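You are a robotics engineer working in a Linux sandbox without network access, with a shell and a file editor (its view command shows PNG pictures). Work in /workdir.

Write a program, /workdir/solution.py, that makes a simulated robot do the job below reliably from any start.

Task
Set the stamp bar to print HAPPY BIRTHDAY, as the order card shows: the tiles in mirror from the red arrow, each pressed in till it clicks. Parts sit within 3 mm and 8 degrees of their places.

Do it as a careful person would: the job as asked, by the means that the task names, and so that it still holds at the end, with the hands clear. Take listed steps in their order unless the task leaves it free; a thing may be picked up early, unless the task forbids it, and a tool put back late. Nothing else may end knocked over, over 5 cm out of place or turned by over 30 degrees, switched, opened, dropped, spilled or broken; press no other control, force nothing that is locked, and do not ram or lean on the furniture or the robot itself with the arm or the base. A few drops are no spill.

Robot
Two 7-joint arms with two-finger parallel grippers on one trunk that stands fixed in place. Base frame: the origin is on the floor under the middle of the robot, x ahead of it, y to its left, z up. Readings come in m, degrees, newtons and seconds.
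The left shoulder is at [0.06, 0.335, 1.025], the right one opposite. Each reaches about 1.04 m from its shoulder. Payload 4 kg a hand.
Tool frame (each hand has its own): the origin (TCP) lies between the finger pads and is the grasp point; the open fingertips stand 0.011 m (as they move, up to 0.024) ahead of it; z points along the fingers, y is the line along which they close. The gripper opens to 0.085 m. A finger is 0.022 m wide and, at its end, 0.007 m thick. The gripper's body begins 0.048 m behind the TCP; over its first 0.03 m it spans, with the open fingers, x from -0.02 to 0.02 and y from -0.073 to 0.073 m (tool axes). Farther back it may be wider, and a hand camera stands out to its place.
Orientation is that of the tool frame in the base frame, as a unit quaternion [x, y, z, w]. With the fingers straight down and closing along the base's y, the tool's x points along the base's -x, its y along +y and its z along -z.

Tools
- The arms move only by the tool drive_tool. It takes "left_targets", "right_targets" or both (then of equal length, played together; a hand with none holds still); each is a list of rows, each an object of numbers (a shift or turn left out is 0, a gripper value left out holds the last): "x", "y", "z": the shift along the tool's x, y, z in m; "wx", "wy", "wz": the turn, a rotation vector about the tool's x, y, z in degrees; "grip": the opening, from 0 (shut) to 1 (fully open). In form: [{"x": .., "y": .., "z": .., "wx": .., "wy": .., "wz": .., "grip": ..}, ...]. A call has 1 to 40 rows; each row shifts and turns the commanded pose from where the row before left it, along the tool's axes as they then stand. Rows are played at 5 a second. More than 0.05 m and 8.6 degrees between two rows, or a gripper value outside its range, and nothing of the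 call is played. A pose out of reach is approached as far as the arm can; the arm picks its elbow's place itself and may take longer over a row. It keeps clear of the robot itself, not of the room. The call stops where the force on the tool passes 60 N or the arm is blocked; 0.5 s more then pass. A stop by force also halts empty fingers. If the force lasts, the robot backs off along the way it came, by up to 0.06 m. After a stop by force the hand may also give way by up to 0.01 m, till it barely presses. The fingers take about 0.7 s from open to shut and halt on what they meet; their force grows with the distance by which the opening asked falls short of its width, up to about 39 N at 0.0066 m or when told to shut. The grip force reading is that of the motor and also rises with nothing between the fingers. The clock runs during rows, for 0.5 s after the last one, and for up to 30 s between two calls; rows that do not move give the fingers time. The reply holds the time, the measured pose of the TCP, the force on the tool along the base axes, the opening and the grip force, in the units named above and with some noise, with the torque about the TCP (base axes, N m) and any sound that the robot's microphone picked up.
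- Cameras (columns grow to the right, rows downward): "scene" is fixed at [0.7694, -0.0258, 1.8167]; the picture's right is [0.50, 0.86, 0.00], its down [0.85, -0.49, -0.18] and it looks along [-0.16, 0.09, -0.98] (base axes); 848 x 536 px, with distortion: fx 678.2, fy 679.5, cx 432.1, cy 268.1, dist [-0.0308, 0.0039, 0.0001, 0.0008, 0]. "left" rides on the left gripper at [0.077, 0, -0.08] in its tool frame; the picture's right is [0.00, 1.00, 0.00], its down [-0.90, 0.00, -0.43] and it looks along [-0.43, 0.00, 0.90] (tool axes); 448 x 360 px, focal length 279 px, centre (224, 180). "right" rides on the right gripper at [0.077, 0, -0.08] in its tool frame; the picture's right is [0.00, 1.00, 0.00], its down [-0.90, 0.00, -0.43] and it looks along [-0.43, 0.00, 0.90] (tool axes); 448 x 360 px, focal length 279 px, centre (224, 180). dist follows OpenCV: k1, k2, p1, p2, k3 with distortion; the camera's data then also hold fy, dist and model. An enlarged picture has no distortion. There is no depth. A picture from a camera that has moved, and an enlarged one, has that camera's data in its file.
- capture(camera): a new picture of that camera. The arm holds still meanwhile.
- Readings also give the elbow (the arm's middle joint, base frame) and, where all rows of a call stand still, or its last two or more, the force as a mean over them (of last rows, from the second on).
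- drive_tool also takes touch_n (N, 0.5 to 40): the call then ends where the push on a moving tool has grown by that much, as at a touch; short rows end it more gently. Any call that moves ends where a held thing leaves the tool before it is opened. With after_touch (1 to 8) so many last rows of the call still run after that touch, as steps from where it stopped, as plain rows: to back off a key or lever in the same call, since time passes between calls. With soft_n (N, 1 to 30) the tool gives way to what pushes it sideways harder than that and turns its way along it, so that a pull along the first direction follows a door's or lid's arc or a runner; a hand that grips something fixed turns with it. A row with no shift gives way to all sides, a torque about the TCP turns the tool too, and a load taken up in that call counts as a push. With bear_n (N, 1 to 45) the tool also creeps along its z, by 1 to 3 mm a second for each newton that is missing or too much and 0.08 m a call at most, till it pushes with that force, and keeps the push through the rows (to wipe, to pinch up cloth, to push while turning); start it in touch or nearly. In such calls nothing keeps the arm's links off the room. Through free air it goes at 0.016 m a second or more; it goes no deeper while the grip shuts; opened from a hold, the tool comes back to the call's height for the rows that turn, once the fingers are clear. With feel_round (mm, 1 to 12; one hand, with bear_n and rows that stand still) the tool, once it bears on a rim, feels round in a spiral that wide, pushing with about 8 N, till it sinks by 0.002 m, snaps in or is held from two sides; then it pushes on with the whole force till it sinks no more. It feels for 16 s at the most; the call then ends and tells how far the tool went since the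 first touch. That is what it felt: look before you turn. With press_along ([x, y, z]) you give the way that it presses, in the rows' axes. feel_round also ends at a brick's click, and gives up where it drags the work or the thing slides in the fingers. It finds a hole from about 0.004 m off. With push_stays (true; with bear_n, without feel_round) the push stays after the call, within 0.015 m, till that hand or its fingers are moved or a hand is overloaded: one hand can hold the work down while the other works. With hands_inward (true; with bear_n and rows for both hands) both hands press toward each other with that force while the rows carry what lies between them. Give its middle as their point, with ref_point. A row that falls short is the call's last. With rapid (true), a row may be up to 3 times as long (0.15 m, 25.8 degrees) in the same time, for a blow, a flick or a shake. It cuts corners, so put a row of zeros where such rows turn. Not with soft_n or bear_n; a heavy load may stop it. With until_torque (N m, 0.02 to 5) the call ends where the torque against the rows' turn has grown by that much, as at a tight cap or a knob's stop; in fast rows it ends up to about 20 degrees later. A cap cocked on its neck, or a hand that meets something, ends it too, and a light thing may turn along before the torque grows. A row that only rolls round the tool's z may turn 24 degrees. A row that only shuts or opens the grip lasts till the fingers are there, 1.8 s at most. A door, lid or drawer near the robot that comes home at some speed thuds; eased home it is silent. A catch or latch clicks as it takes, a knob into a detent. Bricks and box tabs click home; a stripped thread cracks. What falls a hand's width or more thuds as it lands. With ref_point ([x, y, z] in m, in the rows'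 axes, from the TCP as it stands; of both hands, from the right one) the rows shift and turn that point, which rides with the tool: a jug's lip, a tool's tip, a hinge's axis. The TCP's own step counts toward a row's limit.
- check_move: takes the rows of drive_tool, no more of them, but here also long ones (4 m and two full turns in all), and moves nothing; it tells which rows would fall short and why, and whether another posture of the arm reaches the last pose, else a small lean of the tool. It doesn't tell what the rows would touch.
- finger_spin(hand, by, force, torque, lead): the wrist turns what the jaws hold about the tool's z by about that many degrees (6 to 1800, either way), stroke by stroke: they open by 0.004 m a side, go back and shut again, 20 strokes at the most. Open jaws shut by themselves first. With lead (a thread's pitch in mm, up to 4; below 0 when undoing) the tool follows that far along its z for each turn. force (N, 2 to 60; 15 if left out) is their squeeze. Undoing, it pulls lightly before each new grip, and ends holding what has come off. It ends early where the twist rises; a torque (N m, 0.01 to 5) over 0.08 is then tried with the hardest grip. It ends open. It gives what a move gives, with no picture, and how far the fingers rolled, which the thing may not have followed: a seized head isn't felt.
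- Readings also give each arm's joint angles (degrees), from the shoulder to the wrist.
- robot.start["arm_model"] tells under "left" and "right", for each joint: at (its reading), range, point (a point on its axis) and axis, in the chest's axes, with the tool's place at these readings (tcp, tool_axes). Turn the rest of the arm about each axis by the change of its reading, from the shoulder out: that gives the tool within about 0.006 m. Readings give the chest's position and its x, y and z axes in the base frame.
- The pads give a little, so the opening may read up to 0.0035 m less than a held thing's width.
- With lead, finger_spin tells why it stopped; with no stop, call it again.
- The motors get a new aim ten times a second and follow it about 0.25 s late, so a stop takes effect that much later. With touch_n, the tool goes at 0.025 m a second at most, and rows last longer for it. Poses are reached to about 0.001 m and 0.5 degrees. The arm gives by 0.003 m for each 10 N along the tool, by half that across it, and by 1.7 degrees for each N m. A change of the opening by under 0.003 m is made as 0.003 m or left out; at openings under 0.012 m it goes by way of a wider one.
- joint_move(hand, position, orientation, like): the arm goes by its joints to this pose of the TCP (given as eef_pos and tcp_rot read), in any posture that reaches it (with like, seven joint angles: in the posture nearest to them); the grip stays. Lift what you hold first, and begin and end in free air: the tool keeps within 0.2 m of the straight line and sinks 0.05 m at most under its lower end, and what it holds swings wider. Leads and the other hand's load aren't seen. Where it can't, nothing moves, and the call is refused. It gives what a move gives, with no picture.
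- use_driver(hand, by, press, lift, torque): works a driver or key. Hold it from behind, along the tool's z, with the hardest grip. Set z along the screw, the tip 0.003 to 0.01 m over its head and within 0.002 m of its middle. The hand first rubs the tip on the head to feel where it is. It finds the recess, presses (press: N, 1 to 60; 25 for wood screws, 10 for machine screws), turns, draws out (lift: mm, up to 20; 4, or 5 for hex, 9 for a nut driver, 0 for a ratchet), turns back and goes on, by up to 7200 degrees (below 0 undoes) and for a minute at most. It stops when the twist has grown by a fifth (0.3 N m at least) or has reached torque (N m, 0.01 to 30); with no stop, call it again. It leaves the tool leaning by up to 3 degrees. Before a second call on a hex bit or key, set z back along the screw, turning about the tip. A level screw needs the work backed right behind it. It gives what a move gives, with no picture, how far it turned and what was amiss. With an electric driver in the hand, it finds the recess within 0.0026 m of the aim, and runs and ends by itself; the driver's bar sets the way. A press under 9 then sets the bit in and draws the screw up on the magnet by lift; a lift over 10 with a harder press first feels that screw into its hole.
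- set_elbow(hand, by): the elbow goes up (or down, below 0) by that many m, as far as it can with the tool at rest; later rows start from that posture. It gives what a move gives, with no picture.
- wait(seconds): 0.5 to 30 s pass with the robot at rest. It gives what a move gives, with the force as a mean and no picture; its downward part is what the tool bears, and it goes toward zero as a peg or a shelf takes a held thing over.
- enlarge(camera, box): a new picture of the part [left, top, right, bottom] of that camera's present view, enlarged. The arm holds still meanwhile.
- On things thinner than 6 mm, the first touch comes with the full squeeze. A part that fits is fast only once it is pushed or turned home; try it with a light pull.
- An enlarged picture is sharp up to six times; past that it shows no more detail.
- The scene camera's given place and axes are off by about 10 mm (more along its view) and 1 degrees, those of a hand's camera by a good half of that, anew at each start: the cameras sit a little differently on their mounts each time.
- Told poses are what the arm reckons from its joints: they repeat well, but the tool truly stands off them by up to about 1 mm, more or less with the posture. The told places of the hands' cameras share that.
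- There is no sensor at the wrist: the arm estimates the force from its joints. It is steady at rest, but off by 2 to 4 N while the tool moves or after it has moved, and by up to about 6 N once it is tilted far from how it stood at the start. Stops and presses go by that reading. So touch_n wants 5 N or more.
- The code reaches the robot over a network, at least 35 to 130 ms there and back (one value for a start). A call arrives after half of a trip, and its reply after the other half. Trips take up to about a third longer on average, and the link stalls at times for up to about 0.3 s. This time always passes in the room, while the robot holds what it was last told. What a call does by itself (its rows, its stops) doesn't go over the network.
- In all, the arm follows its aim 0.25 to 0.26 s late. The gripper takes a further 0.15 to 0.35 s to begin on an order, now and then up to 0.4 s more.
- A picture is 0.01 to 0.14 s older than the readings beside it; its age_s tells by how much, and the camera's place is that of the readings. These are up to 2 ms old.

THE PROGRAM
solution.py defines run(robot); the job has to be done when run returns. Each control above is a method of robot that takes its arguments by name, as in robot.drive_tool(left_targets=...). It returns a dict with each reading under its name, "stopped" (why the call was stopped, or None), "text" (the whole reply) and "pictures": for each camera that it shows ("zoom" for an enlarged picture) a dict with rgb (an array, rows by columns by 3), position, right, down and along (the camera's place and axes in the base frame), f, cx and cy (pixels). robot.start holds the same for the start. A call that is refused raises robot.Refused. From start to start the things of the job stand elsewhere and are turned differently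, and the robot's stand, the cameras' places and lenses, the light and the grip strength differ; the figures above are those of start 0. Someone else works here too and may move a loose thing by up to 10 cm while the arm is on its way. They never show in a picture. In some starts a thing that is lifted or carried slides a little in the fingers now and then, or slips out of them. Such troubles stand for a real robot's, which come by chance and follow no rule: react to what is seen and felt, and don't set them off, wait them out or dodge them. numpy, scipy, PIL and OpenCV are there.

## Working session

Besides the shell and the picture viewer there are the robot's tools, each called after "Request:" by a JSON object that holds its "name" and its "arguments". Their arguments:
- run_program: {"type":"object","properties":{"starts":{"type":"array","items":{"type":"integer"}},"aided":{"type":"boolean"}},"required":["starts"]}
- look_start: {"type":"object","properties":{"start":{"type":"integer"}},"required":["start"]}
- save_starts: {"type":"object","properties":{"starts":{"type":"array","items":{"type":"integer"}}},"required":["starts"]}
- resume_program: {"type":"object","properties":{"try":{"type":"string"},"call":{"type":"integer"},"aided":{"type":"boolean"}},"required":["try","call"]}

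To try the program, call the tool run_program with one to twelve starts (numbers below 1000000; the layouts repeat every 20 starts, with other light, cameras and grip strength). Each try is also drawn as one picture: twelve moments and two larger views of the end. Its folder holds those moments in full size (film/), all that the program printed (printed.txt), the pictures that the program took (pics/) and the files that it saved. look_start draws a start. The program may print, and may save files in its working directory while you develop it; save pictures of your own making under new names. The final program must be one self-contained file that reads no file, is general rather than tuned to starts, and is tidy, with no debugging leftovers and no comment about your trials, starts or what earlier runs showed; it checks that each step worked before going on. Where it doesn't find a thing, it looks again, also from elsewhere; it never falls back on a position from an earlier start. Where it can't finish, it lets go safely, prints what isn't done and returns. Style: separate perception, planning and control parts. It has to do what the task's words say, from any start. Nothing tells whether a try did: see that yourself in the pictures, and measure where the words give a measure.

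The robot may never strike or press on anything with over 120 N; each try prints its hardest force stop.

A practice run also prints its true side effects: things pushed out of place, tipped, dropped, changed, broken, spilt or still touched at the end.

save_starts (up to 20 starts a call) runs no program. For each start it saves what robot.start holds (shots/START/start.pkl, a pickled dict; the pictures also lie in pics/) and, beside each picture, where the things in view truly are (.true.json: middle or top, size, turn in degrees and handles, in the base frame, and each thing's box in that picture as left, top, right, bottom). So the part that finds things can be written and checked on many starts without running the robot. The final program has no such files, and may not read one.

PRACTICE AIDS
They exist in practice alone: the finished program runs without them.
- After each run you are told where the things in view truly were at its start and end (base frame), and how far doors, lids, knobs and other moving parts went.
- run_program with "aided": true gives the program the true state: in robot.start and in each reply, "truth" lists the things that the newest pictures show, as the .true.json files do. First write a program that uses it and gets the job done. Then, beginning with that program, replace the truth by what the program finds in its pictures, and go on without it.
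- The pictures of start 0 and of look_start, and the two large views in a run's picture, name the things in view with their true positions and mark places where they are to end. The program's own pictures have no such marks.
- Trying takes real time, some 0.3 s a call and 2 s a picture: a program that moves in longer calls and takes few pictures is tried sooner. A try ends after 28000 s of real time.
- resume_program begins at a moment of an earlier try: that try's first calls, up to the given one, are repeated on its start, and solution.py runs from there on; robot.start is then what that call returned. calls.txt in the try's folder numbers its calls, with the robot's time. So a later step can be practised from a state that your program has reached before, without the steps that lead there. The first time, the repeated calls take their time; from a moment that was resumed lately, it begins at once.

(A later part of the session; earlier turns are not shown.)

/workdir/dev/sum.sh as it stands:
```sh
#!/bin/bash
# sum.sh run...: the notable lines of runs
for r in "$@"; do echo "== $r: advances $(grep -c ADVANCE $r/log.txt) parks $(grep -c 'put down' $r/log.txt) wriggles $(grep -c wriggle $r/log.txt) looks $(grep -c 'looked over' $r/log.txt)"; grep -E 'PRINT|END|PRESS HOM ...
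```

Request:
{"name": "run_program", "arguments": {"starts": [42,43,44,45,46,47,48,49], "aided": true}}

```text
start 42: the program ran to its end; ended at 702 s after 485 calls; force stops 0; side effects: none; picture: runs/023_start42/film.png
truly, at the start (base frame, m): stamp bar middle [0.55, 0.03, 0.769], turned -90.0 degrees; stamp tile middle [0.431, 0.095, 0.773], turned -117.0 degrees; stamp tile middle [0.516, 0.429, 0.771], turned 62.0 degrees; stamp tile middle [0.406, -0.142, 0.773], turned -139.0 degrees; stamp tile middle [0.47, -0.391, 0.771], turned 143.0 degrees; stamp tile middle [0.574, -0.372, 0.771], turned 64.0 degrees; stamp tile middle [0.617, -0.093, 0.771], turned -166.0 degrees; stamp tile middle [0.403, 0.285, 0.771], turned 6.0 degrees; stamp tile middle [0.499, 0.121, 0.771], turned -4.0 degrees; stamp tile middle [0.384, 0.041, 0.771], turned -84.0 degrees; stamp tile middle [0.467, -0.098, 0.773], turned -132.0 degrees; stamp tile middle [0.419, 0.425, 0.771], turned 148.0 degrees; stamp tile middle [0.602, 0.349, 0.771], turned 149.0 degrees; stamp tile middle [0.449, 0.141, 0.773], turned 38.0 degrees; stamp tile middle [0.631, -0.2, 0.771], turned 61.0 degrees; stamp tile middle [0.558, -0.203, 0.777], turned -90.0 degrees
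truly, at the end (base frame, m): stamp bar middle [0.551, 0.031, 0.769], turned -90.0 degrees; stamp tile middle [0.551, -0.109, 0.783], turned -90.0 degrees; stamp tile middle [0.55, 0.15, 0.783], turned -90.0 degrees; stamp tile middle [0.551, -0.044, 0.783], turned -90.0 degrees; stamp tile middle [0.551, -0.066, 0.783], turned -90.0 degrees; stamp tile middle [0.55, 0.172, 0.783], turned -90.0 degrees; stamp tile middle [0.551, -0.001, 0.783], turned -90.0 degrees; stamp tile middle [0.551, 0.02, 0.783], turned -90.0 degrees; stamp tile middle [0.55, 0.042, 0.783], turned -90.0 degrees; stamp tile middle [0.55, 0.064, 0.783], turned -90.0 degrees; stamp tile middle [0.55, 0.085, 0.783], turned -90.0 degrees; stamp tile middle [0.55, 0.107, 0.783], turned 90.0 degrees; stamp tile middle [0.55, 0.128, 0.783], turned -89.0 degrees; stamp tile middle [0.551, -0.088, 0.783], turned -90.0 degrees; stamp tile middle [0.551, -0.023, 0.783], turned -90.0 degrees; stamp tile middle [0.501, 0.316, 0.777], turned -90.0 degrees
truly, parts that move: spray bottle trigger turns from 0 (shut) to 20 (open) degrees: -0 at the start, -0 to -0 on the way, -0 at the end
The bar is set: every tile has been pressed home.

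start 43: the program ran to its end; ended at 871 s after 565 calls; force stops 0; side effects: none; picture: runs/023_start43/film.png
truly, at the start (base frame, m): stamp bar middle [0.574, 0.063, 0.771], turned -64.0 degrees; stamp tile middle [0.666, 0.259, 0.77], turned 77.0 degrees; stamp tile middle [0.483, 0.461, 0.771], turned 0.0 degrees; stamp tile middle [0.834, -0.161, 0.771], turned 36.0 degrees; stamp tile middle [0.65, -0.316, 0.771], turned -160.0 degrees; stamp tile middle [0.486, -0.191, 0.77], turned -31.0 degrees; stamp tile middle [0.53, -0.312, 0.771], turned 104.0 degrees; stamp tile middle [0.632, 0.526, 0.771], turned -164.0 degrees; stamp tile middle [0.74, 0.484, 0.771], turned -92.0 degrees; stamp tile middle [0.711, -0.058, 0.771], turned 132.0 degrees; stamp tile middle [0.589, -0.322, 0.771], turned -58.0 degrees; stamp tile middle [0.49, 0.322, 0.771], turned 132.0 degrees; stamp tile middle [0.805, 0.444, 0.771], turned 75.0 degrees; stamp tile middle [0.705, 0.228, 0.771], turned 12.0 degrees; stamp tile middle [0.489, -0.159, 0.771], turned 147.0 degrees; letter holder middle [0.6, -0.205, 0.765], turned -90.0 degrees
truly, at the end (base frame, m): stamp bar middle [0.578, 0.06, 0.771], turned -63.0 degrees; stamp tile middle [0.543, 0.128, 0.785], turned 117.0 degrees; stamp tile middle [0.632, -0.045, 0.785], turned -63.0 degrees; stamp tile middle [0.613, -0.007, 0.785], turned -63.0 degrees; stamp tile middle [0.623, -0.026, 0.785], turned -63.0 degrees; stamp tile middle [0.514, 0.185, 0.785], turned -62.0 degrees; stamp tile middle [0.593, 0.032, 0.785], turned -63.0 degrees; stamp tile middle [0.583, 0.051, 0.785], turned -62.0 degrees; stamp tile middle [0.573, 0.07, 0.785], turned 118.0 degrees; stamp tile middle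 [0.563, 0.089, 0.785], turned -63.0 degrees; stamp tile middle [0.553, 0.108, 0.785], turned -63.0 degrees; stamp tile middle [0.642, -0.064, 0.785], turned 117.0 degrees; stamp tile middle [0.534, 0.147, 0.785], turned -63.0 degrees; stamp tile middle [0.524, 0.166, 0.785], turned -62.0 degrees; stamp tile middle [0.603, 0.012, 0.785], turned -63.0 degrees; stamp tile middle [0.542, 0.313, 0.777], turned -90.0 degrees
truly, parts that move: spray bottle trigger turns from 0 (shut) to 20 (open) degrees: -0 at the start, -0 to -0 on the way, -0 at the end
slot 4 (P): the tile is not where it was
The bar is set: every tile has been pressed home.

start 44: the program ran to its end; ended at 807 s after 515 calls; force stops 0; side effects: none; picture: runs/023_start44/film.png
truly, at the start (base frame, m): stamp bar middle [0.434, -0.07, 0.771], turned -123.0 degrees; stamp tile middle [0.45, 0.118, 0.771], turned 139.0 degrees; stamp tile middle [0.58, 0.347, 0.771], turned -123.0 degrees; stamp tile middle [0.44, -0.491, 0.771], turned -7.0 degrees; stamp tile middle [0.487, -0.501, 0.771], turned 103.0 degrees; stamp tile middle [0.34, -0.47, 0.771], turned -161.0 degrees; stamp tile middle [0.388, -0.478, 0.771], turned 172.0 degrees; stamp tile middle [0.473, 0.356, 0.771], turned 133.0 degrees; stamp tile middle [0.339, 0.181, 0.771], turned -149.0 degrees; stamp tile middle [0.539, -0.258, 0.771], turned 134.0 degrees; stamp tile middle [0.541, -0.455, 0.771], turned 114.0 degrees; stamp tile middle [0.375, 0.357, 0.771], turned -158.0 degrees; stamp tile middle [0.333, 0.251, 0.771], turned 10.0 degrees; stamp tile middle [0.57, 0.289, 0.771], turned 128.0 degrees; stamp tile middle [0.606, -0.342, 0.771], turned 112.0 degrees; spray bottle trigger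 middle [0.678, -0.408, 0.985], turned to -0.0 degrees (shut 0.0, open 20.0)
truly, at the end (base frame, m): stamp bar middle [0.434, -0.07, 0.771], turned -123.0 degrees; stamp tile middle [0.476, -0.007, 0.784], turned 57.0 degrees; stamp tile middle [0.369, -0.17, 0.786], turned -123.0 degrees; stamp tile middle [0.393, -0.134, 0.786], turned -123.0 degrees; stamp tile middle [0.381, -0.152, 0.786], turned -123.0 degrees; stamp tile middle [0.405, -0.116, 0.786], turned -123.0 degrees; stamp tile middle [0.417, -0.097, 0.785], turned -123.0 degrees; stamp tile middle [0.428, -0.079, 0.785], turned -123.0 degrees; stamp tile middle [0.44, -0.061, 0.785], turned -123.0 degrees; stamp tile middle [0.452, -0.043, 0.785], turned -123.0 degrees; stamp tile middle [0.464, -0.025, 0.785], turned -123.0 degrees; stamp tile middle [0.357, -0.188, 0.786], turned 57.0 degrees; stamp tile middle [0.487, 0.011, 0.784], turned -123.0 degrees; stamp tile middle [0.499, 0.029, 0.784], turned -123.0 degrees; stamp tile middle [0.511, 0.047, 0.784], turned -123.0 degrees; stamp tile middle [0.45, -0.407, 0.777], turned -90.0 degrees
truly, parts that move: spray bottle trigger turns from 0 (shut) to 20 (open) degrees: -0 at the start, -0 to -0 on the way, -0 at the end; turntable plate turns from 0 (shut) to 360 (open) degrees: -0 at the start, -0 to -0 on the way, -0 at the end
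The bar is set: every tile has been pressed home.

start 45: the program ran to its end; ended at 817 s after 524 calls; force stops 0; side effects: none; picture: runs/023_start45/film.png
truly, at the start (base frame, m): stamp bar middle [0.49, 0.012, 0.769], turned -86.0 degrees; stamp tile middle [0.345, 0.171, 0.771], turned -37.0 degrees; stamp tile middle [0.427, 0.427, 0.771], turned 77.0 degrees; stamp tile middle [0.355, -0.375, 0.771], turned -96.0 degrees; stamp tile middle [0.564, -0.358, 0.771], turned -129.0 degrees; stamp tile middle [0.402, 0.049, 0.773], turned 152.0 degrees; stamp tile middle [0.699, -0.217, 0.771], turned 101.0 degrees; stamp tile middle [0.555, 0.494, 0.771], turned -130.0 degrees; stamp tile middle [0.576, 0.141, 0.771], turned 136.0 degrees; stamp tile middle [0.368, -0.134, 0.773], turned 103.0 degrees; stamp tile middle [0.407, -0.022, 0.773], turned 100.0 degrees; stamp tile middle [0.59, 0.395, 0.771], turned -62.0 degrees; stamp tile middle [0.416, 0.177, 0.773], turned -143.0 degrees; stamp tile middle [0.389, 0.113, 0.773], turned 159.0 degrees; stamp tile middle [0.559, -0.071, 0.771], turned 174.0 degrees; spray bottle trigger middle [0.678, -0.308, 0.985], turned to -0.0 degrees (shut 0.0, open 20.0)
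truly, at the end (base frame, m): stamp bar middle [0.489, 0.011, 0.769], turned -86.0 degrees; stamp tile middle [0.5, -0.129, 0.783], turned -86.0 degrees; stamp tile middle [0.48, 0.129, 0.783], turned -86.0 degrees; stamp tile middle [0.497, -0.086, 0.783], turned -86.0 degrees; stamp tile middle [0.495, -0.065, 0.783], turned -86.0 degrees; stamp tile middle [0.493, -0.043, 0.783], turned -85.0 degrees; stamp tile middle [0.492, -0.021, 0.783], turned -86.0 degrees; stamp tile middle [0.49, 0.0, 0.783], turned -86.0 degrees; stamp tile middle [0.488, 0.022, 0.783], turned 94.0 degrees; stamp tile middle [0.487, 0.043, 0.783], turned -86.0 degrees; stamp tile middle [0.485, 0.065, 0.783], turned -85.0 degrees; stamp tile middle [0.483, 0.086, 0.783], turned -86.0 degrees; stamp tile middle [0.482, 0.108, 0.783], turned -86.0 degrees; stamp tile middle [0.498, -0.108, 0.783], turned -85.0 degrees; stamp tile middle [0.478, 0.151, 0.783], turned -86.0 degrees; stamp tile middle [0.45, 0.315, 0.777], turned -90.0 degrees
truly, parts that move: spray bottle trigger turns from 0 (shut) to 20 (open) degrees: -0 at the start, -0 to -0 on the way, -0 at the end
The bar is set: every tile has been pressed home.

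start 46: the program ran to its end; ended at 1435 s after 1049 calls; force stops 0; side effects: none; picture: runs/023_start46/film.png
truly, at the start (base frame, m): stamp bar middle [0.563, -0.072, 0.769], turned -93.0 degrees; stamp tile middle [0.626, 0.16, 0.771], turned 46.0 degrees; stamp tile middle [0.384, 0.165, 0.771], turned -10.0 degrees; stamp tile middle [0.439, -0.156, 0.773], turned 71.0 degrees; stamp tile middle [0.487, -0.178, 0.773], turned -150.0 degrees; stamp tile middle [0.439, -0.099, 0.773], turned 131.0 degrees; stamp tile middle [0.417, -0.226, 0.771], turned 33.0 degrees; stamp tile middle [0.488, 0.009, 0.773], turned 100.0 degrees; stamp tile middle [0.438, 0.345, 0.771], turned 169.0 degrees; stamp tile middle [0.6, -0.487, 0.771], turned -80.0 degrees; stamp tile middle [0.577, -0.449, 0.773], turned 42.0 degrees; stamp tile middle [0.425, 0.113, 0.772], turned 112.0 degrees; stamp tile middle [0.445, 0.003, 0.773], turned 113.0 degrees; stamp tile middle [0.634, 0.031, 0.771], turned -151.0 degrees; stamp tile middle [0.503, -0.07, 0.772], turned -98.0 degrees; stamp tile middle [0.442, 0.163, 0.777], turned -90.0 degrees
truly, at the end (base frame, m): stamp bar middle [0.562, -0.072, 0.769], turned -92.0 degrees; stamp tile middle [0.565, 0.004, 0.783], turned 88.0 degrees; stamp tile middle [0.567, 0.047, 0.783], turned -92.0 degrees; stamp tile middle [0.558, -0.147, 0.783], turned -92.0 degrees; stamp tile middle [0.557, -0.169, 0.783], turned -92.0 degrees; stamp tile middle [0.567, 0.069, 0.783], turned -92.0 degrees; stamp tile middle [0.56, -0.104, 0.783], turned -92.0 degrees; stamp tile middle [0.561, -0.082, 0.783], turned -92.0 degrees; stamp tile middle [0.562, -0.061, 0.783], turned -93.0 degrees; stamp tile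 middle [0.563, -0.039, 0.783], turned -93.0 degrees; stamp tile middle [0.564, -0.018, 0.783], turned -93.0 degrees; stamp tile middle [0.556, -0.212, 0.783], turned -92.0 degrees; stamp tile middle [0.566, 0.025, 0.783], turned -93.0 degrees; stamp tile middle [0.557, -0.19, 0.783], turned -92.0 degrees; stamp tile middle [0.559, -0.126, 0.783], turned -92.0 degrees; stamp tile middle [0.48, -0.416, 0.777], turned -87.0 degrees
truly, parts that move: spray bottle trigger turns from 0 (shut) to 20 (open) degrees: -0 at the start, -0 to -0 on the way, -0 at the end; turntable plate turns from 0 (shut) to 360 (open) degrees: -0 at the start, -0 to -0 on the way, -0 at the end
slot 1 (H): the tile is not where it was
slot 11 (H): the right hand finds no way
slot 11 (H): the right hand finds no way
slot 11 (H): the right hand finds no way
slot 11 (H): the right hand finds no way
slot 11 (H): the right hand finds no way
slot 11 (H): the right hand finds no way
slot 12 (D): the right hand finds no way
slot 12 (D): the right hand finds no way
slot 12 (D): the right hand finds no way
slot 12 (D): the right hand finds no way
slot 12 (D): the right hand finds no way
slot 12 (D): the right hand finds no way
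slot 12 (D): the right hand finds no way
slot 13 (A): the right hand finds no way
slot 12 (D): the right hand finds no way
The bar is set: every tile has been pressed home.

start 47: the program ran to its end; ended at 1053 s after 599 calls; force stops 0; side effects: none; picture: runs/023_start47/film.png
truly, at the start (base frame, m): stamp bar middle [0.464, -0.036, 0.769], turned -87.0 degrees; stamp tile middle [0.511, 0.204, 0.771], turned 66.0 degrees; stamp tile middle [0.579, 0.091, 0.771], turned -139.0 degrees; stamp tile middle [0.574, -0.288, 0.771], turned -83.0 degrees; stamp tile middle [0.368, -0.089, 0.773], turned -48.0 degrees; stamp tile middle [0.488, -0.424, 0.771], turned 151.0 degrees; stamp tile middle [0.383, -0.182, 0.773], turned 95.0 degrees; stamp tile middle [0.354, 0.086, 0.773], turned -134.0 degrees; stamp tile middle [0.349, -0.027, 0.773], turned 157.0 degrees; stamp tile middle [0.37, -0.424, 0.771], turned 109.0 degrees; stamp tile middle [0.286, -0.332, 0.771], turned -120.0 degrees; stamp tile middle [0.312, 0.415, 0.771], turned 75.0 degrees; stamp tile middle [0.504, 0.273, 0.771], turned 147.0 degrees; stamp tile middle [0.425, 0.165, 0.77], turned 90.0 degrees; stamp tile middle [0.301, -0.43, 0.771], turned 171.0 degrees; spray bottle trigger middle [0.628, -0.358, 0.985], turned to -0.0 degrees (shut 0.0, open 20.0)
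truly, at the end (base frame, m): stamp bar middle [0.464, -0.036, 0.769], turned -87.0 degrees; stamp tile middle [0.46, 0.039, 0.783], turned 93.0 degrees; stamp tile middle [0.471, -0.155, 0.783], turned -87.0 degrees; stamp tile middle [0.469, -0.112, 0.783], turned -87.0 degrees; stamp tile middle [0.47, -0.133, 0.783], turned -87.0 degrees; stamp tile middle [0.467, -0.09, 0.783], turned -87.0 degrees; stamp tile middle [0.466, -0.068, 0.783], turned -87.0 degrees; stamp tile middle [0.465, -0.047, 0.783], turned -87.0 degrees; stamp tile middle [0.464, -0.025, 0.783], turned 93.0 degrees; stamp tile middle [0.463, -0.004, 0.783], turned -87.0 degrees; stamp tile middle [0.461, 0.018, 0.783], turned -87.0 degrees; stamp tile middle [0.472, -0.176, 0.783], turned 93.0 degrees; stamp tile middle [0.459, 0.061, 0.783], turned -87.0 degrees; stamp tile middle [0.458, 0.083, 0.783], turned -87.0 degrees; stamp tile middle [0.456, 0.104, 0.783], turned -87.0 degrees; spray bottle trigger middle [0.628, -0.358, 0.985], turned to -0.0 degrees (shut 0.0, open 20.0)
truly, parts that move: spray bottle trigger turns from 0 (shut) to 20 (open) degrees: -0 at the start, -0 to -0 on the way, -0 at the end; turntable plate turns from 0 (shut) to 360 (open) degrees: -0 at the start, -0 to -0 on the way, -0 at the end
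slot 6 (*): the tile is not where it was
The bar is set: every tile has been pressed home.

start 48: the program ran to its end; ended at 1152 s after 619 calls; force stops 0; side effects: none; picture: runs/023_start48/film.png
truly, at the start (base frame, m): stamp bar middle [0.46, -0.078, 0.769], turned -97.0 degrees; stamp tile middle [0.556, 0.29, 0.771], turned 115.0 degrees; stamp tile middle [0.526, 0.183, 0.771], turned 155.0 degrees; stamp tile middle [0.3, -0.038, 0.771], turned -136.0 degrees; stamp tile middle [0.318, -0.108, 0.773], turned -157.0 degrees; stamp tile middle [0.453, -0.482, 0.771], turned -40.0 degrees; stamp tile middle [0.29, -0.286, 0.771], turned 46.0 degrees; stamp tile middle [0.37, -0.022, 0.773], turned 36.0 degrees; stamp tile middle [0.31, 0.02, 0.772], turned -108.0 degrees; stamp tile middle [0.364, -0.475, 0.771], turned 85.0 degrees; stamp tile middle [0.29, -0.189, 0.771], turned 86.0 degrees; stamp tile middle [0.35, 0.383, 0.771], turned 5.0 degrees; stamp tile middle [0.536, 0.074, 0.771], turned -36.0 degrees; stamp tile middle [0.445, 0.361, 0.771], turned 123.0 degrees; stamp tile middle [0.514, -0.473, 0.771], turned -2.0 degrees; spray bottle trigger middle [0.628, -0.408, 0.985], turned to -0.0 degrees (shut 0.0, open 20.0)
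truly, at the end (base frame, m): stamp bar middle [0.461, -0.075, 0.769], turned -97.0 degrees; stamp tile middle [0.47, 0.0, 0.783], turned -97.0 degrees; stamp tile middle [0.475, 0.043, 0.783], turned -97.0 degrees; stamp tile middle [0.452, -0.15, 0.783], turned -97.0 degrees; stamp tile middle [0.449, -0.172, 0.783], turned -97.0 degrees; stamp tile middle [0.454, -0.129, 0.783], turned -97.0 degrees; stamp tile middle [0.457, -0.107, 0.783], turned -97.0 degrees; stamp tile middle [0.459, -0.086, 0.783], turned -97.0 degrees; stamp tile middle [0.462, -0.065, 0.783], turned -97.0 degrees; stamp tile middle [0.465, -0.043, 0.783], turned -97.0 degrees; stamp tile middle [0.467, -0.022, 0.783], turned -97.0 degrees; stamp tile middle [0.444, -0.215, 0.783], turned 83.0 degrees; stamp tile middle [0.472, 0.021, 0.783], turned -97.0 degrees; stamp tile middle [0.446, -0.193, 0.783], turned -97.0 degrees; stamp tile middle [0.477, 0.064, 0.783], turned -97.0 degrees; stamp tile middle [0.4, -0.407, 0.777], turned -90.0 degrees
truly, parts that move: spray bottle trigger turns from 0 (shut) to 20 (open) degrees: -0 at the start, -0 to -0 on the way, -0 at the end; turntable plate turns from 0 (shut) to 360 (open) degrees: -0 at the start, -0 to -0 on the way, -0 at the end
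slot 11 (H): the fingers shut to 0.0 mm
The bar is set: every tile has been pressed home.

start 49: the program ran to its end; ended at 1036 s after 623 calls; force stops 0; side effects: none; picture: runs/023_start49/film.png
truly, at the start (base frame, m): stamp bar middle [0.67, 0.083, 0.769], turned -93.0 degrees; stamp tile middle [0.602, 0.486, 0.771], turned 62.0 degrees; stamp tile middle [0.598, 0.245, 0.771], turned -125.0 degrees; stamp tile middle [0.827, -0.159, 0.771], turned 30.0 degrees; stamp tile middle [0.769, -0.171, 0.771], turned -73.0 degrees; stamp tile middle [0.535, -0.316, 0.771], turned 5.0 degrees; stamp tile middle [0.681, -0.337, 0.771], turned 109.0 degrees; stamp tile middle [0.511, 0.201, 0.773], turned -78.0 degrees; stamp tile middle [0.713, 0.501, 0.771], turned -16.0 degrees; stamp tile middle [0.585, -0.028, 0.773], turned -42.0 degrees; stamp tile middle [0.586, 0.141, 0.773], turned 20.0 degrees; stamp tile middle [0.545, 0.267, 0.771], turned 136.0 degrees; stamp tile middle [0.734, 0.194, 0.771], turned 169.0 degrees; stamp tile middle [0.491, 0.115, 0.771], turned 113.0 degrees; stamp tile middle [0.592, -0.112, 0.77], turned 115.0 degrees; stamp tile middle [0.6, -0.257, 0.777], turned -90.0 degrees
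truly, at the end (base frame, m): stamp bar middle [0.67, 0.083, 0.769], turned -92.0 degrees; stamp tile middle [0.673, 0.159, 0.783], turned 88.0 degrees; stamp tile middle [0.674, 0.202, 0.783], turned -92.0 degrees; stamp tile middle [0.667, 0.008, 0.783], turned -92.0 degrees; stamp tile middle [0.666, -0.014, 0.783], turned -92.0 degrees; stamp tile middle [0.668, 0.029, 0.783], turned -92.0 degrees; stamp tile middle [0.669, 0.051, 0.783], turned -92.0 degrees; stamp tile middle [0.67, 0.073, 0.783], turned -92.0 degrees; stamp tile middle [0.67, 0.094, 0.783], turned -92.0 degrees; stamp tile middle [0.671, 0.116, 0.783], turned -92.0 degrees; stamp tile middle [0.672, 0.137, 0.783], turned -92.0 degrees; stamp tile middle [0.665, -0.057, 0.783], turned -92.0 degrees; stamp tile middle [0.674, 0.181, 0.783], turned -92.0 degrees; stamp tile middle [0.666, -0.035, 0.783], turned -92.0 degrees; stamp tile middle [0.675, 0.224, 0.783], turned -92.0 degrees; stamp tile middle [0.542, 0.313, 0.777], turned -90.0 degrees
truly, parts that move: spray bottle trigger turns from 0 (shut) to 20 (open) degrees: -0 at the start, -0 to -0 on the way, -0 at the end
slot 14 (Y): the tile is not where it was
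The bar is set: every tile has been pressed home.
```

```bash
cd /workdir; N=6 bash dev/sum.sh runs/023_*; n=$(grep -n "no way" runs/023_start46/log.txt | head -1 | cut -d: -f1); sed -n "$((n-14)),$((n+40))p" runs/023_start46/log.txt | cut -c1-330 | uniq
```

```text
== runs/023_start42: advances 15 parks 1 wriggles 16 looks 0
[702] END real 1523 cpu 221
== runs/023_start43: advances 19 parks 4 wriggles 14 looks 1
[392] PRINT slot 4 (P): the tile is not where it was call 217
[705]  plan D:1.16[0.801 0.445 0.775]y76t1 side 1 cost 51.1 PARK [0.656 0.084] ROUGH tilt 42/42 cpu 7.7
[718]  plan D:1.16[0.805 0.445 0.77 ]y75t1 side 1 cost 52.9 PARK [0.656 0.084] ROUGH tilt 48/48 cpu 7.2
[870] END real 1714 cpu 261
== runs/023_start44: advances 16 parks 1 wriggles 14 looks 0
[572]  PRESS HOME
[807] END real 1703 cpu 250
== runs/023_start45: advances 16 parks 1 wriggles 14 looks 0
[741]  PRESS HOME
[816] END real 1720 cpu 274
== runs/023_start46: advances 37 parks 6 wriggles 14 looks 1
[519] PRINT slot 1 (H): the tile is not where it was call 244
[1016] PRINT slot 11 (H): the right hand finds no way call 542
[1016] PRINT slot 11 (H): the right hand finds no way call 542
[1016] PRINT slot 11 (H): the right hand finds no way call 542
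[1016] PRINT slot 11 (H): the right hand finds no way call 542
[1016] PRINT slot 11 (H): the right hand finds no way call 542
== runs/023_start47: advances 18 parks 3 wriggles 15 looks 2
[618] PRINT slot 6 (*): the tile is not where it was call 323
[1053] END real 2143 cpu 433
== runs/023_start48: advances 19 parks 4 wriggles 14 looks 2
[822] PRINT slot 11 (H): the fingers shut to 0.0 mm call 432
[1152] END real 2369 cpu 521
== runs/023_start49: advances 21 parks 6 wriggles 14 looks 2
[838] PRINT slot 14 (Y): the tile is not where it was call 522
[929]  plan None:0.99[0.618 0.145 0.77 ]y-143t90 side 1 cost 42.8 PARK [0.608 0.144] ROUGH tilt 0/0 cpu 0.6
[935]  plan None:0.99[0.619 0.144 0.77 ]y171t90 side 1 cost 42.8 PARK [0.608 0.144] ROUGH tilt 0/0 cpu 0.6
[1036] END real 2002 cpu 373
[955]   bar 521 [-0.1 -0.  -0. ]
[955] ADVANCE 10 H call 521
[955]  plan H:1.15[0.627 0.161 0.774]y46t1 side -1 cost 24.3 PARK [ 0.608 -0.288] [ 6.6  0.  20.7] p50 w27 tilt 51/50 cpu 11.7
[973]   # 525 right hand would fall short: row 24, 25, 26, 27 (row 24: joint 5, 7 at its end (1 is at the shoulder); short by 0.003 m and 7.0 degrees; another posture of the arm reaches the last pose)
[973]   # 526 right hand would fall short: row 25, 26 (row 25: joint 5, 7 at its end (1 is at the shoulder); short by 0.031 m and 11.0 degrees; another posture of the arm reaches the last pose)
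[973]   # 527 right hand would fall short: row 25, 26, 27, 28 (row 25: joint 5, 7 at its end (1 is at the shoulder); short by 0.005 m and 15.0 degrees; another posture of the arm reaches the last pose)
[990]  examined H:1.15[0.628 0.16  0.772]y46t0 call 531
[990]  plan H:1.15[0.628 0.16  0.772]y46t0 side -1 cost 25.2 PARK [ 0.608 -0.288] [ 6.6  0.  20.7] p50 w27 tilt 50/50 cpu 11.4
[1006]  picked [ 6.3  0.  20.6] p50 w27 0.0269
[1011]   in hand 538 [ 6.7  0.2 20.9] p50 w0
[1014]   # 540 6.0 ['stopped in row 1 (right hand) touch']
[1016]  put down H:1.15[ 0.608 -0.288  0.772]y30t0
[1016] ADVANCE 10 H call 542
[1016]  plan H:1.15[ 0.608 -0.288  0.772]y30t0 side -1 cost 2.4 slot [-2.5  0.  16.5] p0 w27 tilt 0/0 cpu 0.3
[1016] PRINT slot 11 (H): the right hand finds no way call 542
[1016] ADVANCE 10 H call 542
[1016]  plan H:1.15[ 0.608 -0.288  0.772]y30t0 side -1 cost 5.2 slot [ 2.   0.  15.4] p-20 w27 tilt 20/20 cpu 0.2
[1016] PRINT slot 11 (H): the right hand finds no way call 542
[1016] ADVANCE 10 H call 542
[1016]  plan H:1.15[ 0.608 -0.288  0.772]y30t0 side -1 cost 6.4 slot [-2.   0.  15.4] p20 w27 tilt 20/20 cpu 0.1
[1016] PRINT slot 11 (H): the right hand finds no way call 542
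[1016] ADVANCE 10 H call 542
[1016]  plan H:1.15[ 0.608 -0.288  0.772]y30t0 side -1 cost 14.4 slot [-2.5  0.  16.5] p0 w27 tilt 0/0 cpu 0.9
[1016] PRINT slot 11 (H): the right hand finds no way call 542
[1016] ADVANCE 10 H call 542
[1016]  plan H:1.15[ 0.608 -0.288  0.772]y30t0 side -1 cost 15.2 PARK [ 0.62  -0.144] [ 0.   0.  14.5] p0 w20 tilt 0/0 cpu 1.1
[1016] PRINT slot 11 (H): the right hand finds no way call 542
[1016] ADVANCE 10 H call 542
[1016]  plan H:1.15[ 0.608 -0.288  0.772]y30t0 side -1 cost 15.8 PARK [ 0.62  -0.144] [ 0.   0.  14.5] p0 w20 tilt 0/0 cpu 1.0
[1016] PRINT slot 11 (H): the right hand finds no way call 542
[1016] ADVANCE 11 D call 542
[1016]  plan D:1.10[0.445 0.003 0.773]y113t0 side -1 cost 0.1 slot [ 0.   0.  14.5] p0 w27 tilt 0/0 cpu 0.1
[1016]   # 543 right hand would fall short: row 5, 6, 7, 8, 9, 10, 11, 12, 13, 14, 15, 16 (row 5: joint 5, 7 at its end (1 is at the shoulder); short by 0.016 m and 4.0 degrees; another posture of the arm reaches th
[1016]   # 544 right hand would fall short: row 4, 5, 6, 7, 8, 9, 10, 11, 12, 13, 14, 15, 17 (row 4: joint 5, 7 at its end (1 is at the shoulder); short by 0.028 m and 6.0 degrees; another posture of the arm reaches
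[1016]   # 545 right hand would fall short: row 4, 5, 6, 7, 8, 9, 10, 11, 12, 13, 14, 15 (row 4: joint 5, 7 at its end (1 is at the shoulder); short by 0.017 m and 4.0 degrees; another posture of the arm reaches the
[1016]   # 546 right hand would fall short: row 4, 5, 6, 7, 8, 9, 10, 11, 12, 13, 14, 15 (row 4: joint 5, 7 at its end (1 is at the shoulder); short by 0.033 m and 7.0 degrees; another posture of the arm reaches the
[1016]   # 547 right hand would fall short: row 4, 5, 6, 7, 8, 9, 10, 11, 12, 13, 14, 15 (row 4: joint 5, 7 at its end (1 is at the shoulder); short by 0.027 m and 6.0 degrees; another posture of the arm reaches the
[1016]   # 548 right hand would fall short: row 4, 5, 6, 7, 8, 9, 10, 11, 12, 13, 14, 15 (row 4: joint 5, 7 at its end (1 is at the shoulder); short by 0.016 m and 4.0 degrees; another posture of the arm reaches the
[1016]   # 549 right hand would fall short: row 4, 5, 6, 7, 8, 9, 10, 11, 12, 13, 14, 15, 16, 17, 18 (row 4: joint 5, 7 at its end (1 is at the shoulder); short by 0.015 m and 4.0 degrees; another posture of the arm
[1016]   # 550 right hand would fall short: row 4, 5, 6, 7, 8, 9, 10, 11, 12, 13, 14, 15 (row 4: joint 5, 7 at its end (1 is at the shoulder); short by 0.016 m and 4.0 degrees; another posture of the arm reaches the
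[1016] PRINT slot 12 (D): the right hand finds no way call 550
[1016] ADVANCE 11 D call 550
[1016]  plan D:1.10[0.445 0.003 0.773]y113t0 side 1 cost 0.5 slot [ 0.   0.  14.5] p0 w27 tilt 0/0 cpu 0.1
[1016] PRINT slot 12 (D): the right hand finds no way call 550
[1016] ADVANCE 11 D call 550
[1016]  plan D:1.10[0.445 0.003 0.773]y113t0 side -1 cost 1.3 slot [ 0.   0.  14.5] p0 w27 tilt 0/0 cpu 0.2
[1016] PRINT slot 12 (D): the right hand finds no way call 550
[1016] ADVANCE 11 D call 550
[1016]  plan D:1.10[0.445 0.003 0.773]y113t0 side -1 cost 3.7 slot [ 2.2  0.  16.9] p20 w27 tilt 20/20 cpu 0.3
[1016]   # 551 right hand would fall short: row 6, 7, 8, 9, 10, 11, 12, 13, 14, 15, 16, 17, 18 (row 6: joint 5, 7 at its end (1 is at the shoulder); short by 0.022 m and 5.0 degrees; another posture of the arm reach
[1016]   # 552 right hand would fall short: row 4, 5, 6, 7, 8, 9, 10, 11, 12, 13, 14, 15 (row 4: joint 5, 7 at its end (1 is at the shoulder); short by 0.038 m and 7.0 degrees; another posture of the arm reaches the
[1016]   # 553 right hand would fall short: row 4, 5, 6, 7, 8, 9, 10, 11, 12, 13, 14, 15 (row 4: joint 5, 7 at its end (1 is at the shoulder); short by 0.024 m and 5.0 degrees; another posture of the arm reaches the
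[1016] PRINT slot 12 (D): the right hand finds no way call 553
[1016] ADVANCE 11 D call 553
[1016]  plan D:1.10[0.445 0.003 0.773]y113t0 side -1 cost 5.4 slot [ 0.1  0.  16. ] p-20 w27 tilt 20/20 cpu 0.4
```

```bash
cd /workdir; ls; wc -l src/*.py solution.py; ls runs | tail -20
```

```text
dev
pics
runs
shots
solution.py
src
start0
   168 src/00_head.py
   246 src/10_views.py
   181 src/11_bar.py
   558 src/12_tiles.py
    65 src/13_cloud.py
   115 src/14_table.py
   164 src/20_arm.py
   342 src/21_grasps.py
   248 src/30_control.py
   288 src/40_scout.py
   346 src/41_setter.py
  2804 solution.py
  5525 total
020_start31
020_start32
020_start33
020_start35
021_start34
021_start36
021_start37
021_start39
022_start36
022_start37
022_start40
022_start41
023_start42
023_start43
023_start44
023_start45
023_start46
023_start47
023_start48
023_start49
```

```bash
cd /workdir; cat src/30_control.py
```

```text
# =============================================================================
# Control: the hands
# =============================================================================

SURVEY_Z = 1.10
SQUARE_POSTURE = [0.0, 0.0, 0.0, 90.0, 0.0, 90.0, 0.0]         # joint angles: upper arm upright, forearm level
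SETTLING_ROWS = 2                              # still rows after a move, so that the next picture is true


class Trouble(Exception):
    """A step did not go as planned; place is where things should be looked at again."""

    def __init__(self, message, place=None):
        super().__init__(message)
        self.place = place


def rows_along(start, path):
    """drive_tool's rows for a list of tool poses."""
    rows = []
    for a, b in zip([start, *path], path):
        step = inverse(a) @ b
        values = [*step[:3, 3], *np.degrees(rotation_vector(step[:3, :3]))]
        rows.append(dict(zip(("x", "y", "z", "wx", "wy", "wz"), map(float, values))))
    return rows


class Hand:
    """One arm with its gripper and camera."""

    def __init__(self, robot, name):
        self.robot, self.name, self.side = robot, name, SIDES[HANDS.index(name)]
        self.camera = Camera()
        self.offset = np.zeros(3)              # from the pose as read to the pose as the last picture had it
        self.clicks = self.pops = 0            # heard so far: a tile going home, and one coming loose again
        self.tangled = False                   # whether a way was barred only by the arm's present posture
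        self.note(robot.start)
        first = View(robot.start["pictures"][name], self.camera)
        self.lens, self.focal = inverse(self.pose) @ first.told, first.f

    def note(self, reply):
        def reading(key):
            return reply[f"{self.name}_{key}"]

        self.pose = pose_of(reading("eef_pos") + self.offset, Rotation.from_quat(reading("tcp_rot")).as_matrix())
        self.opening, self.clock = reading("grip_width"), reply["t"]
        self.roll = self.side * reading("joint angles")[6]
        self.clicks += any(word in str(reply.get("heard")) for word in ("snap", "click"))
        self.pops += "pop" in str(reply.get("heard"))

    def drive(self, rows, **options):
        reply = self.robot.drive_tool(**{f"{self.name}_targets": rows}, **options)
        self.note(reply)
        if reply["stopped"] and "touch_n" not in options:
            self.note(self.robot.wait(seconds=0.5))        # fingers that have lost a tile shut meanwhile
        return reply["stopped"]

    def follow(self, path, opening=None, **options):
        """Goes through the poses, which are a row apart; tells why it was stopped, if it was."""
        while True:
            path = leg(self.pose, path[0]) + path[1:]
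            rows = rows_along(self.pose, path[:40])
            if opening is not None:
                rows[0]["grip"] = float(opening / FULL_OPENING)
            stopped = self.drive(rows, **options)
            if stopped or len(path) <= 40:
                return stopped
            path = path[40:]

    def go(self, path, opening=None):
        """Like follow, where nothing should be in the way."""
        stopped = self.follow(path + path[-1:] * SETTLING_ROWS, opening)
        distance, angle = gap_between(self.pose, path[-1])
        if stopped or distance > 0.015 or angle > 5.0:
            raise Trouble(f"the {self.name} hand did not arrive ({stopped or 'out of reach'})")

    def move(self, *goals, opening=None):
        """Goes straight from goal to goal."""
        self.go([pose for a, b in zip([self.pose, *goals], goals) for pose in leg(a, b)], opening)

    def feel_toward(self, goal, force):
        """Goes slowly toward the goal; tells whether it touched something."""
        return bool(self.follow(leg(self.pose, goal), touch_n=force))

    def press(self):
        """Pushes straight down, ever harder, until something clicks; tells whether it did."""
        heard = self.clicks
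        for depth in (0.020, 0.030, 0.044):    # the arm gives, so depth makes force
            low, eased = shifted(self.pose, -depth * Z), shifted(self.pose, -1.5 * MM * Z)
            if self.follow([low, low, low, eased], touch_n=40.0) or self.clicks > heard:
                break
        return self.clicks > heard

    def can_follow(self, path):
        stride = -(-len(path) // 40)
        rows = rows_along(self.pose, path[::-stride][::-1])
        verdict = self.robot.check_move(**{f"{self.name}_targets": rows})["text"]
        self.tangled |= "fall short" in verdict and "another posture of the arm reaches" in verdict
        return "fall short" not in verdict

    def untangle(self):
        """Turns the shoulder back from the end of its range. At the square pose that leaves the hand in place."""
        orientation = Rotation.from_matrix(self.pose[:3, :3]).as_quat().tolist()
        with contextlib.suppress(self.robot.Refused):
            self.note(self.robot.set_elbow(hand=self.name, by=0.2))
            self.note(self.robot.joint_move(hand=self.name, position=self.pose[:3, 3].tolist(),
                                            orientation=orientation, like=SQUARE_POSTURE))

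    def grip(self, opening):
        self.drive([{"grip": float(opening / FULL_OPENING)}])

    def let_go(self, opening):
        self.grip(opening)
        self.follow(leg(self.pose, backed(self.pose, READY)) + [backed(self.pose, READY)] * SETTLING_ROWS)

    def picture(self, box=WHOLE):
        reply = self.robot.enlarge(camera=self.name, box=[float(edge) for edge in box])
        return View(reply["pictures"]["zoom"], self.camera)

    def place_lens(self):
        """Measures the camera's told place on the hand again. After half a turn the readings' bias cancels."""
        self.lens[:3, 3] = (self.lens + inverse(self.pose) @ self.picture().told)[:3, 3] / 2.0

    def view(self, box=WHOLE):
        """A picture that knows what the fingers hide. It also steadies the hand's pose."""
        view = self.picture(box)
        seen_at = view.told @ inverse(self.lens)
        self.offset = np.clip(self.offset + seen_at[:3, 3] - self.pose[:3, 3], -1.5 * MM, 1.5 * MM)
        self.pose = seen_at
        fingers = bodies_of_hand(self.opening)[:4]
        view.blockers = [(self.pose, grown(box, rounding + 1.3 * MM)) for _, box, rounding, _ in fingers]
        return view

    def aimed_at(self, point, axes, distance):
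        """The tool pose with these axes from which the camera sees the point well above the fingers."""
        sight = axes @ self.lens[:3, :3] @ unit(np.array([0.0, -0.2, 1.0]))
        return pose_of(point - distance * sight - axes @ self.lens[:3, 3], axes)

    def zoom_on(self, point, span):
        """An enlarged view that is about span high at the point."""
        local = carry(inverse(self.pose @ self.lens @ self.camera.mount), point)
        depth = max(local[2], 0.02)
        half = PICTURE / 2.0 * np.clip(span * self.focal / depth / PICTURE[1], 1.0 / 6.0, 1.0)
        middle = np.clip(PICTURE / 2.0 + self.focal * local[:2] / depth, half, PICTURE - half)
        return self.view([*(middle - half), *(middle + half)])


def rest_pose(side):
    return pose_of([0.33, 0.48 * side, SURVEY_Z], fingers_down(180.0))


def square_pose(side):
    return pose_of(SHOULDER * [1.0, side, 1.0] + [FOREARM, 0.0, UPPER_ARM - WRIST_TO_TCP], fingers_down(180.0))


class Arms:
    """Gets the hands about: both at once high over the table, else one at a time with the other at rest."""

    def __init__(self, robot, table):
        self.robot, self.table = robot, table
        self.hands = [Hand(robot, name) for name in HANDS]
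        self.busy = None
        self.wary = 0                          # grows when a way turns out not to be clear

    def move_both(self, goals, unwind=False):
        """Takes both hands straight to their goals, open; unwind brings the wrists to the middle of their range."""
        legs = []
        for hand, goal in zip(self.hands, goals):
            options = [leg(hand.pose, goal, turns) for turns in ((0, -1, 1) if unwind else (0,))]
            legs.append(min(options, key=lambda path: abs(
                np.unwrap([hand.roll, *posture(hand.side, np.array(path))[3]], period=360.0)[-1])))
        count = max(map(len, legs)) + SETTLING_ROWS
        left, right = (rows_along(hand.pose, path + path[-1:] * (count - len(path)))
                       for hand, path in zip(self.hands, legs))
        left[0]["grip"] = right[0]["grip"] = 1.0
        for k in range(0, count, 40):
            reply = self.robot.drive_tool(left_targets=left[k:k + 40], right_targets=right[k:k + 40])
            for hand in self.hands:
                hand.note(reply)
            if reply["stopped"]:
                raise Trouble(f"the hands were stopped ({reply['stopped']})")

    def rest_both(self, unwind=False):
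        self.move_both([rest_pose(side) for side in SIDES], unwind)

    def use(self, side):
        """That hand, with the other one out of its way."""
        if self.busy is not None and self.busy.side != side:
            self.rest()
        self.busy = self.hands[SIDES.index(side)]
        return self.busy

    def rest(self):
        if self.busy is not None:
            self.travel(self.busy, rest_pose(self.busy.side))
            self.busy = None

    def travel(self, hand, goal, opening=None, held=None, then=(), obstacles=None):
        """Takes the hand to the goal by a clear way. then: poses that it must be able to go on to."""
        obstacles = obstacles or Obstacles(self.table)
        bodies = held.bodies if held else bodies_of_hand(max(hand.opening, opening or 0.0))
        areas = self.table.turning_areas() if held else []

        def way_to(goal, then=()):
            ways = routes(hand.side, hand.pose, hand.roll, goal, obstacles, bodies, self.wary, areas)
            return next((way for way in itertools.islice(ways, 8 + len(areas)) if hand.can_follow(way + list(then))), None)

        hand.tangled = False
        path = way_to(goal, then)
        if path is None and hand.tangled and (way := way_to(square_pose(hand.side))):
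            hand.go(way)
            hand.untangle()
            path = way_to(goal, then)
        if path is None:
            raise Trouble(f"the {hand.name} hand finds no way")
        try:
            hand.go(path, opening)
        except Trouble:
            self.wary += held is None or hand.opening > held.width / 2.0
            raise

    def step_aside(self, hand, point):
        """Moves the hand a little, so that its camera sees the point from elsewhere."""
        obstacles, bodies = Obstacles(self.table), bodies_of_hand(hand.opening)
        tools = np.array([shifted(hand.pose, 0.08 * about(Z, way) @ X) for way in range(0, 360, 45)])
        sights = np.array([carry(inverse(tool @ hand.lens), point) for tool in tools])
        costs = (strain(hand.side, tools) + 10.0 * ((sights[:, :2] / sights[:, 2:] + [0.0, 0.2]) ** 2).sum(axis=1)
                 + [blindness(tool, point, obstacles) for tool in tools])
        costs[obstacles.room(hand.side, tools, bodies) < TRAVEL_ROOM] = np.inf
        if not np.isfinite(costs.min()):
            raise Trouble(f"the {hand.name} hand has no second place to look from")
        self.travel(hand, tools[costs.argmin()], obstacles=obstacles)

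    def look_at(self, hand, points, yaws, distance, held=None, slant=0.0):
        """Brings the camera to bear on the easiest of the points, at one of the yaws; if it can, at such a slant."""
        obstacles, bodies = Obstacles(self.table), held.bodies if held else bodies_of_hand(hand.opening)
        leans = [np.eye(3)] + [about(about(Z, way) @ X, lean) for way in range(0, 360, 45) for lean in (15, 30)]
        tools = np.array([hand.aimed_at(point, lean @ fingers_down(yaw), distance)
                          for point in points for yaw in yaws for lean in leans])
        slants = tilt_of(tools @ hand.lens)
        costs = effort(hand.side, tools) + (slants / 40.0) ** 2 + np.clip(slant - slants, 0.0, None) / 3.0
        costs += np.abs(posture(hand.side, tools)[3] - hand.roll) / 300.0
        for k in np.argsort(costs)[:40]:
            if np.isfinite(costs[k]) and obstacles.room(hand.side, tools[k], bodies)[0] > TRAVEL_ROOM:
                return self.travel(hand, tools[k], held=held, obstacles=obstacles)
        raise Trouble(f"the {hand.name} hand has no place to look from")
```

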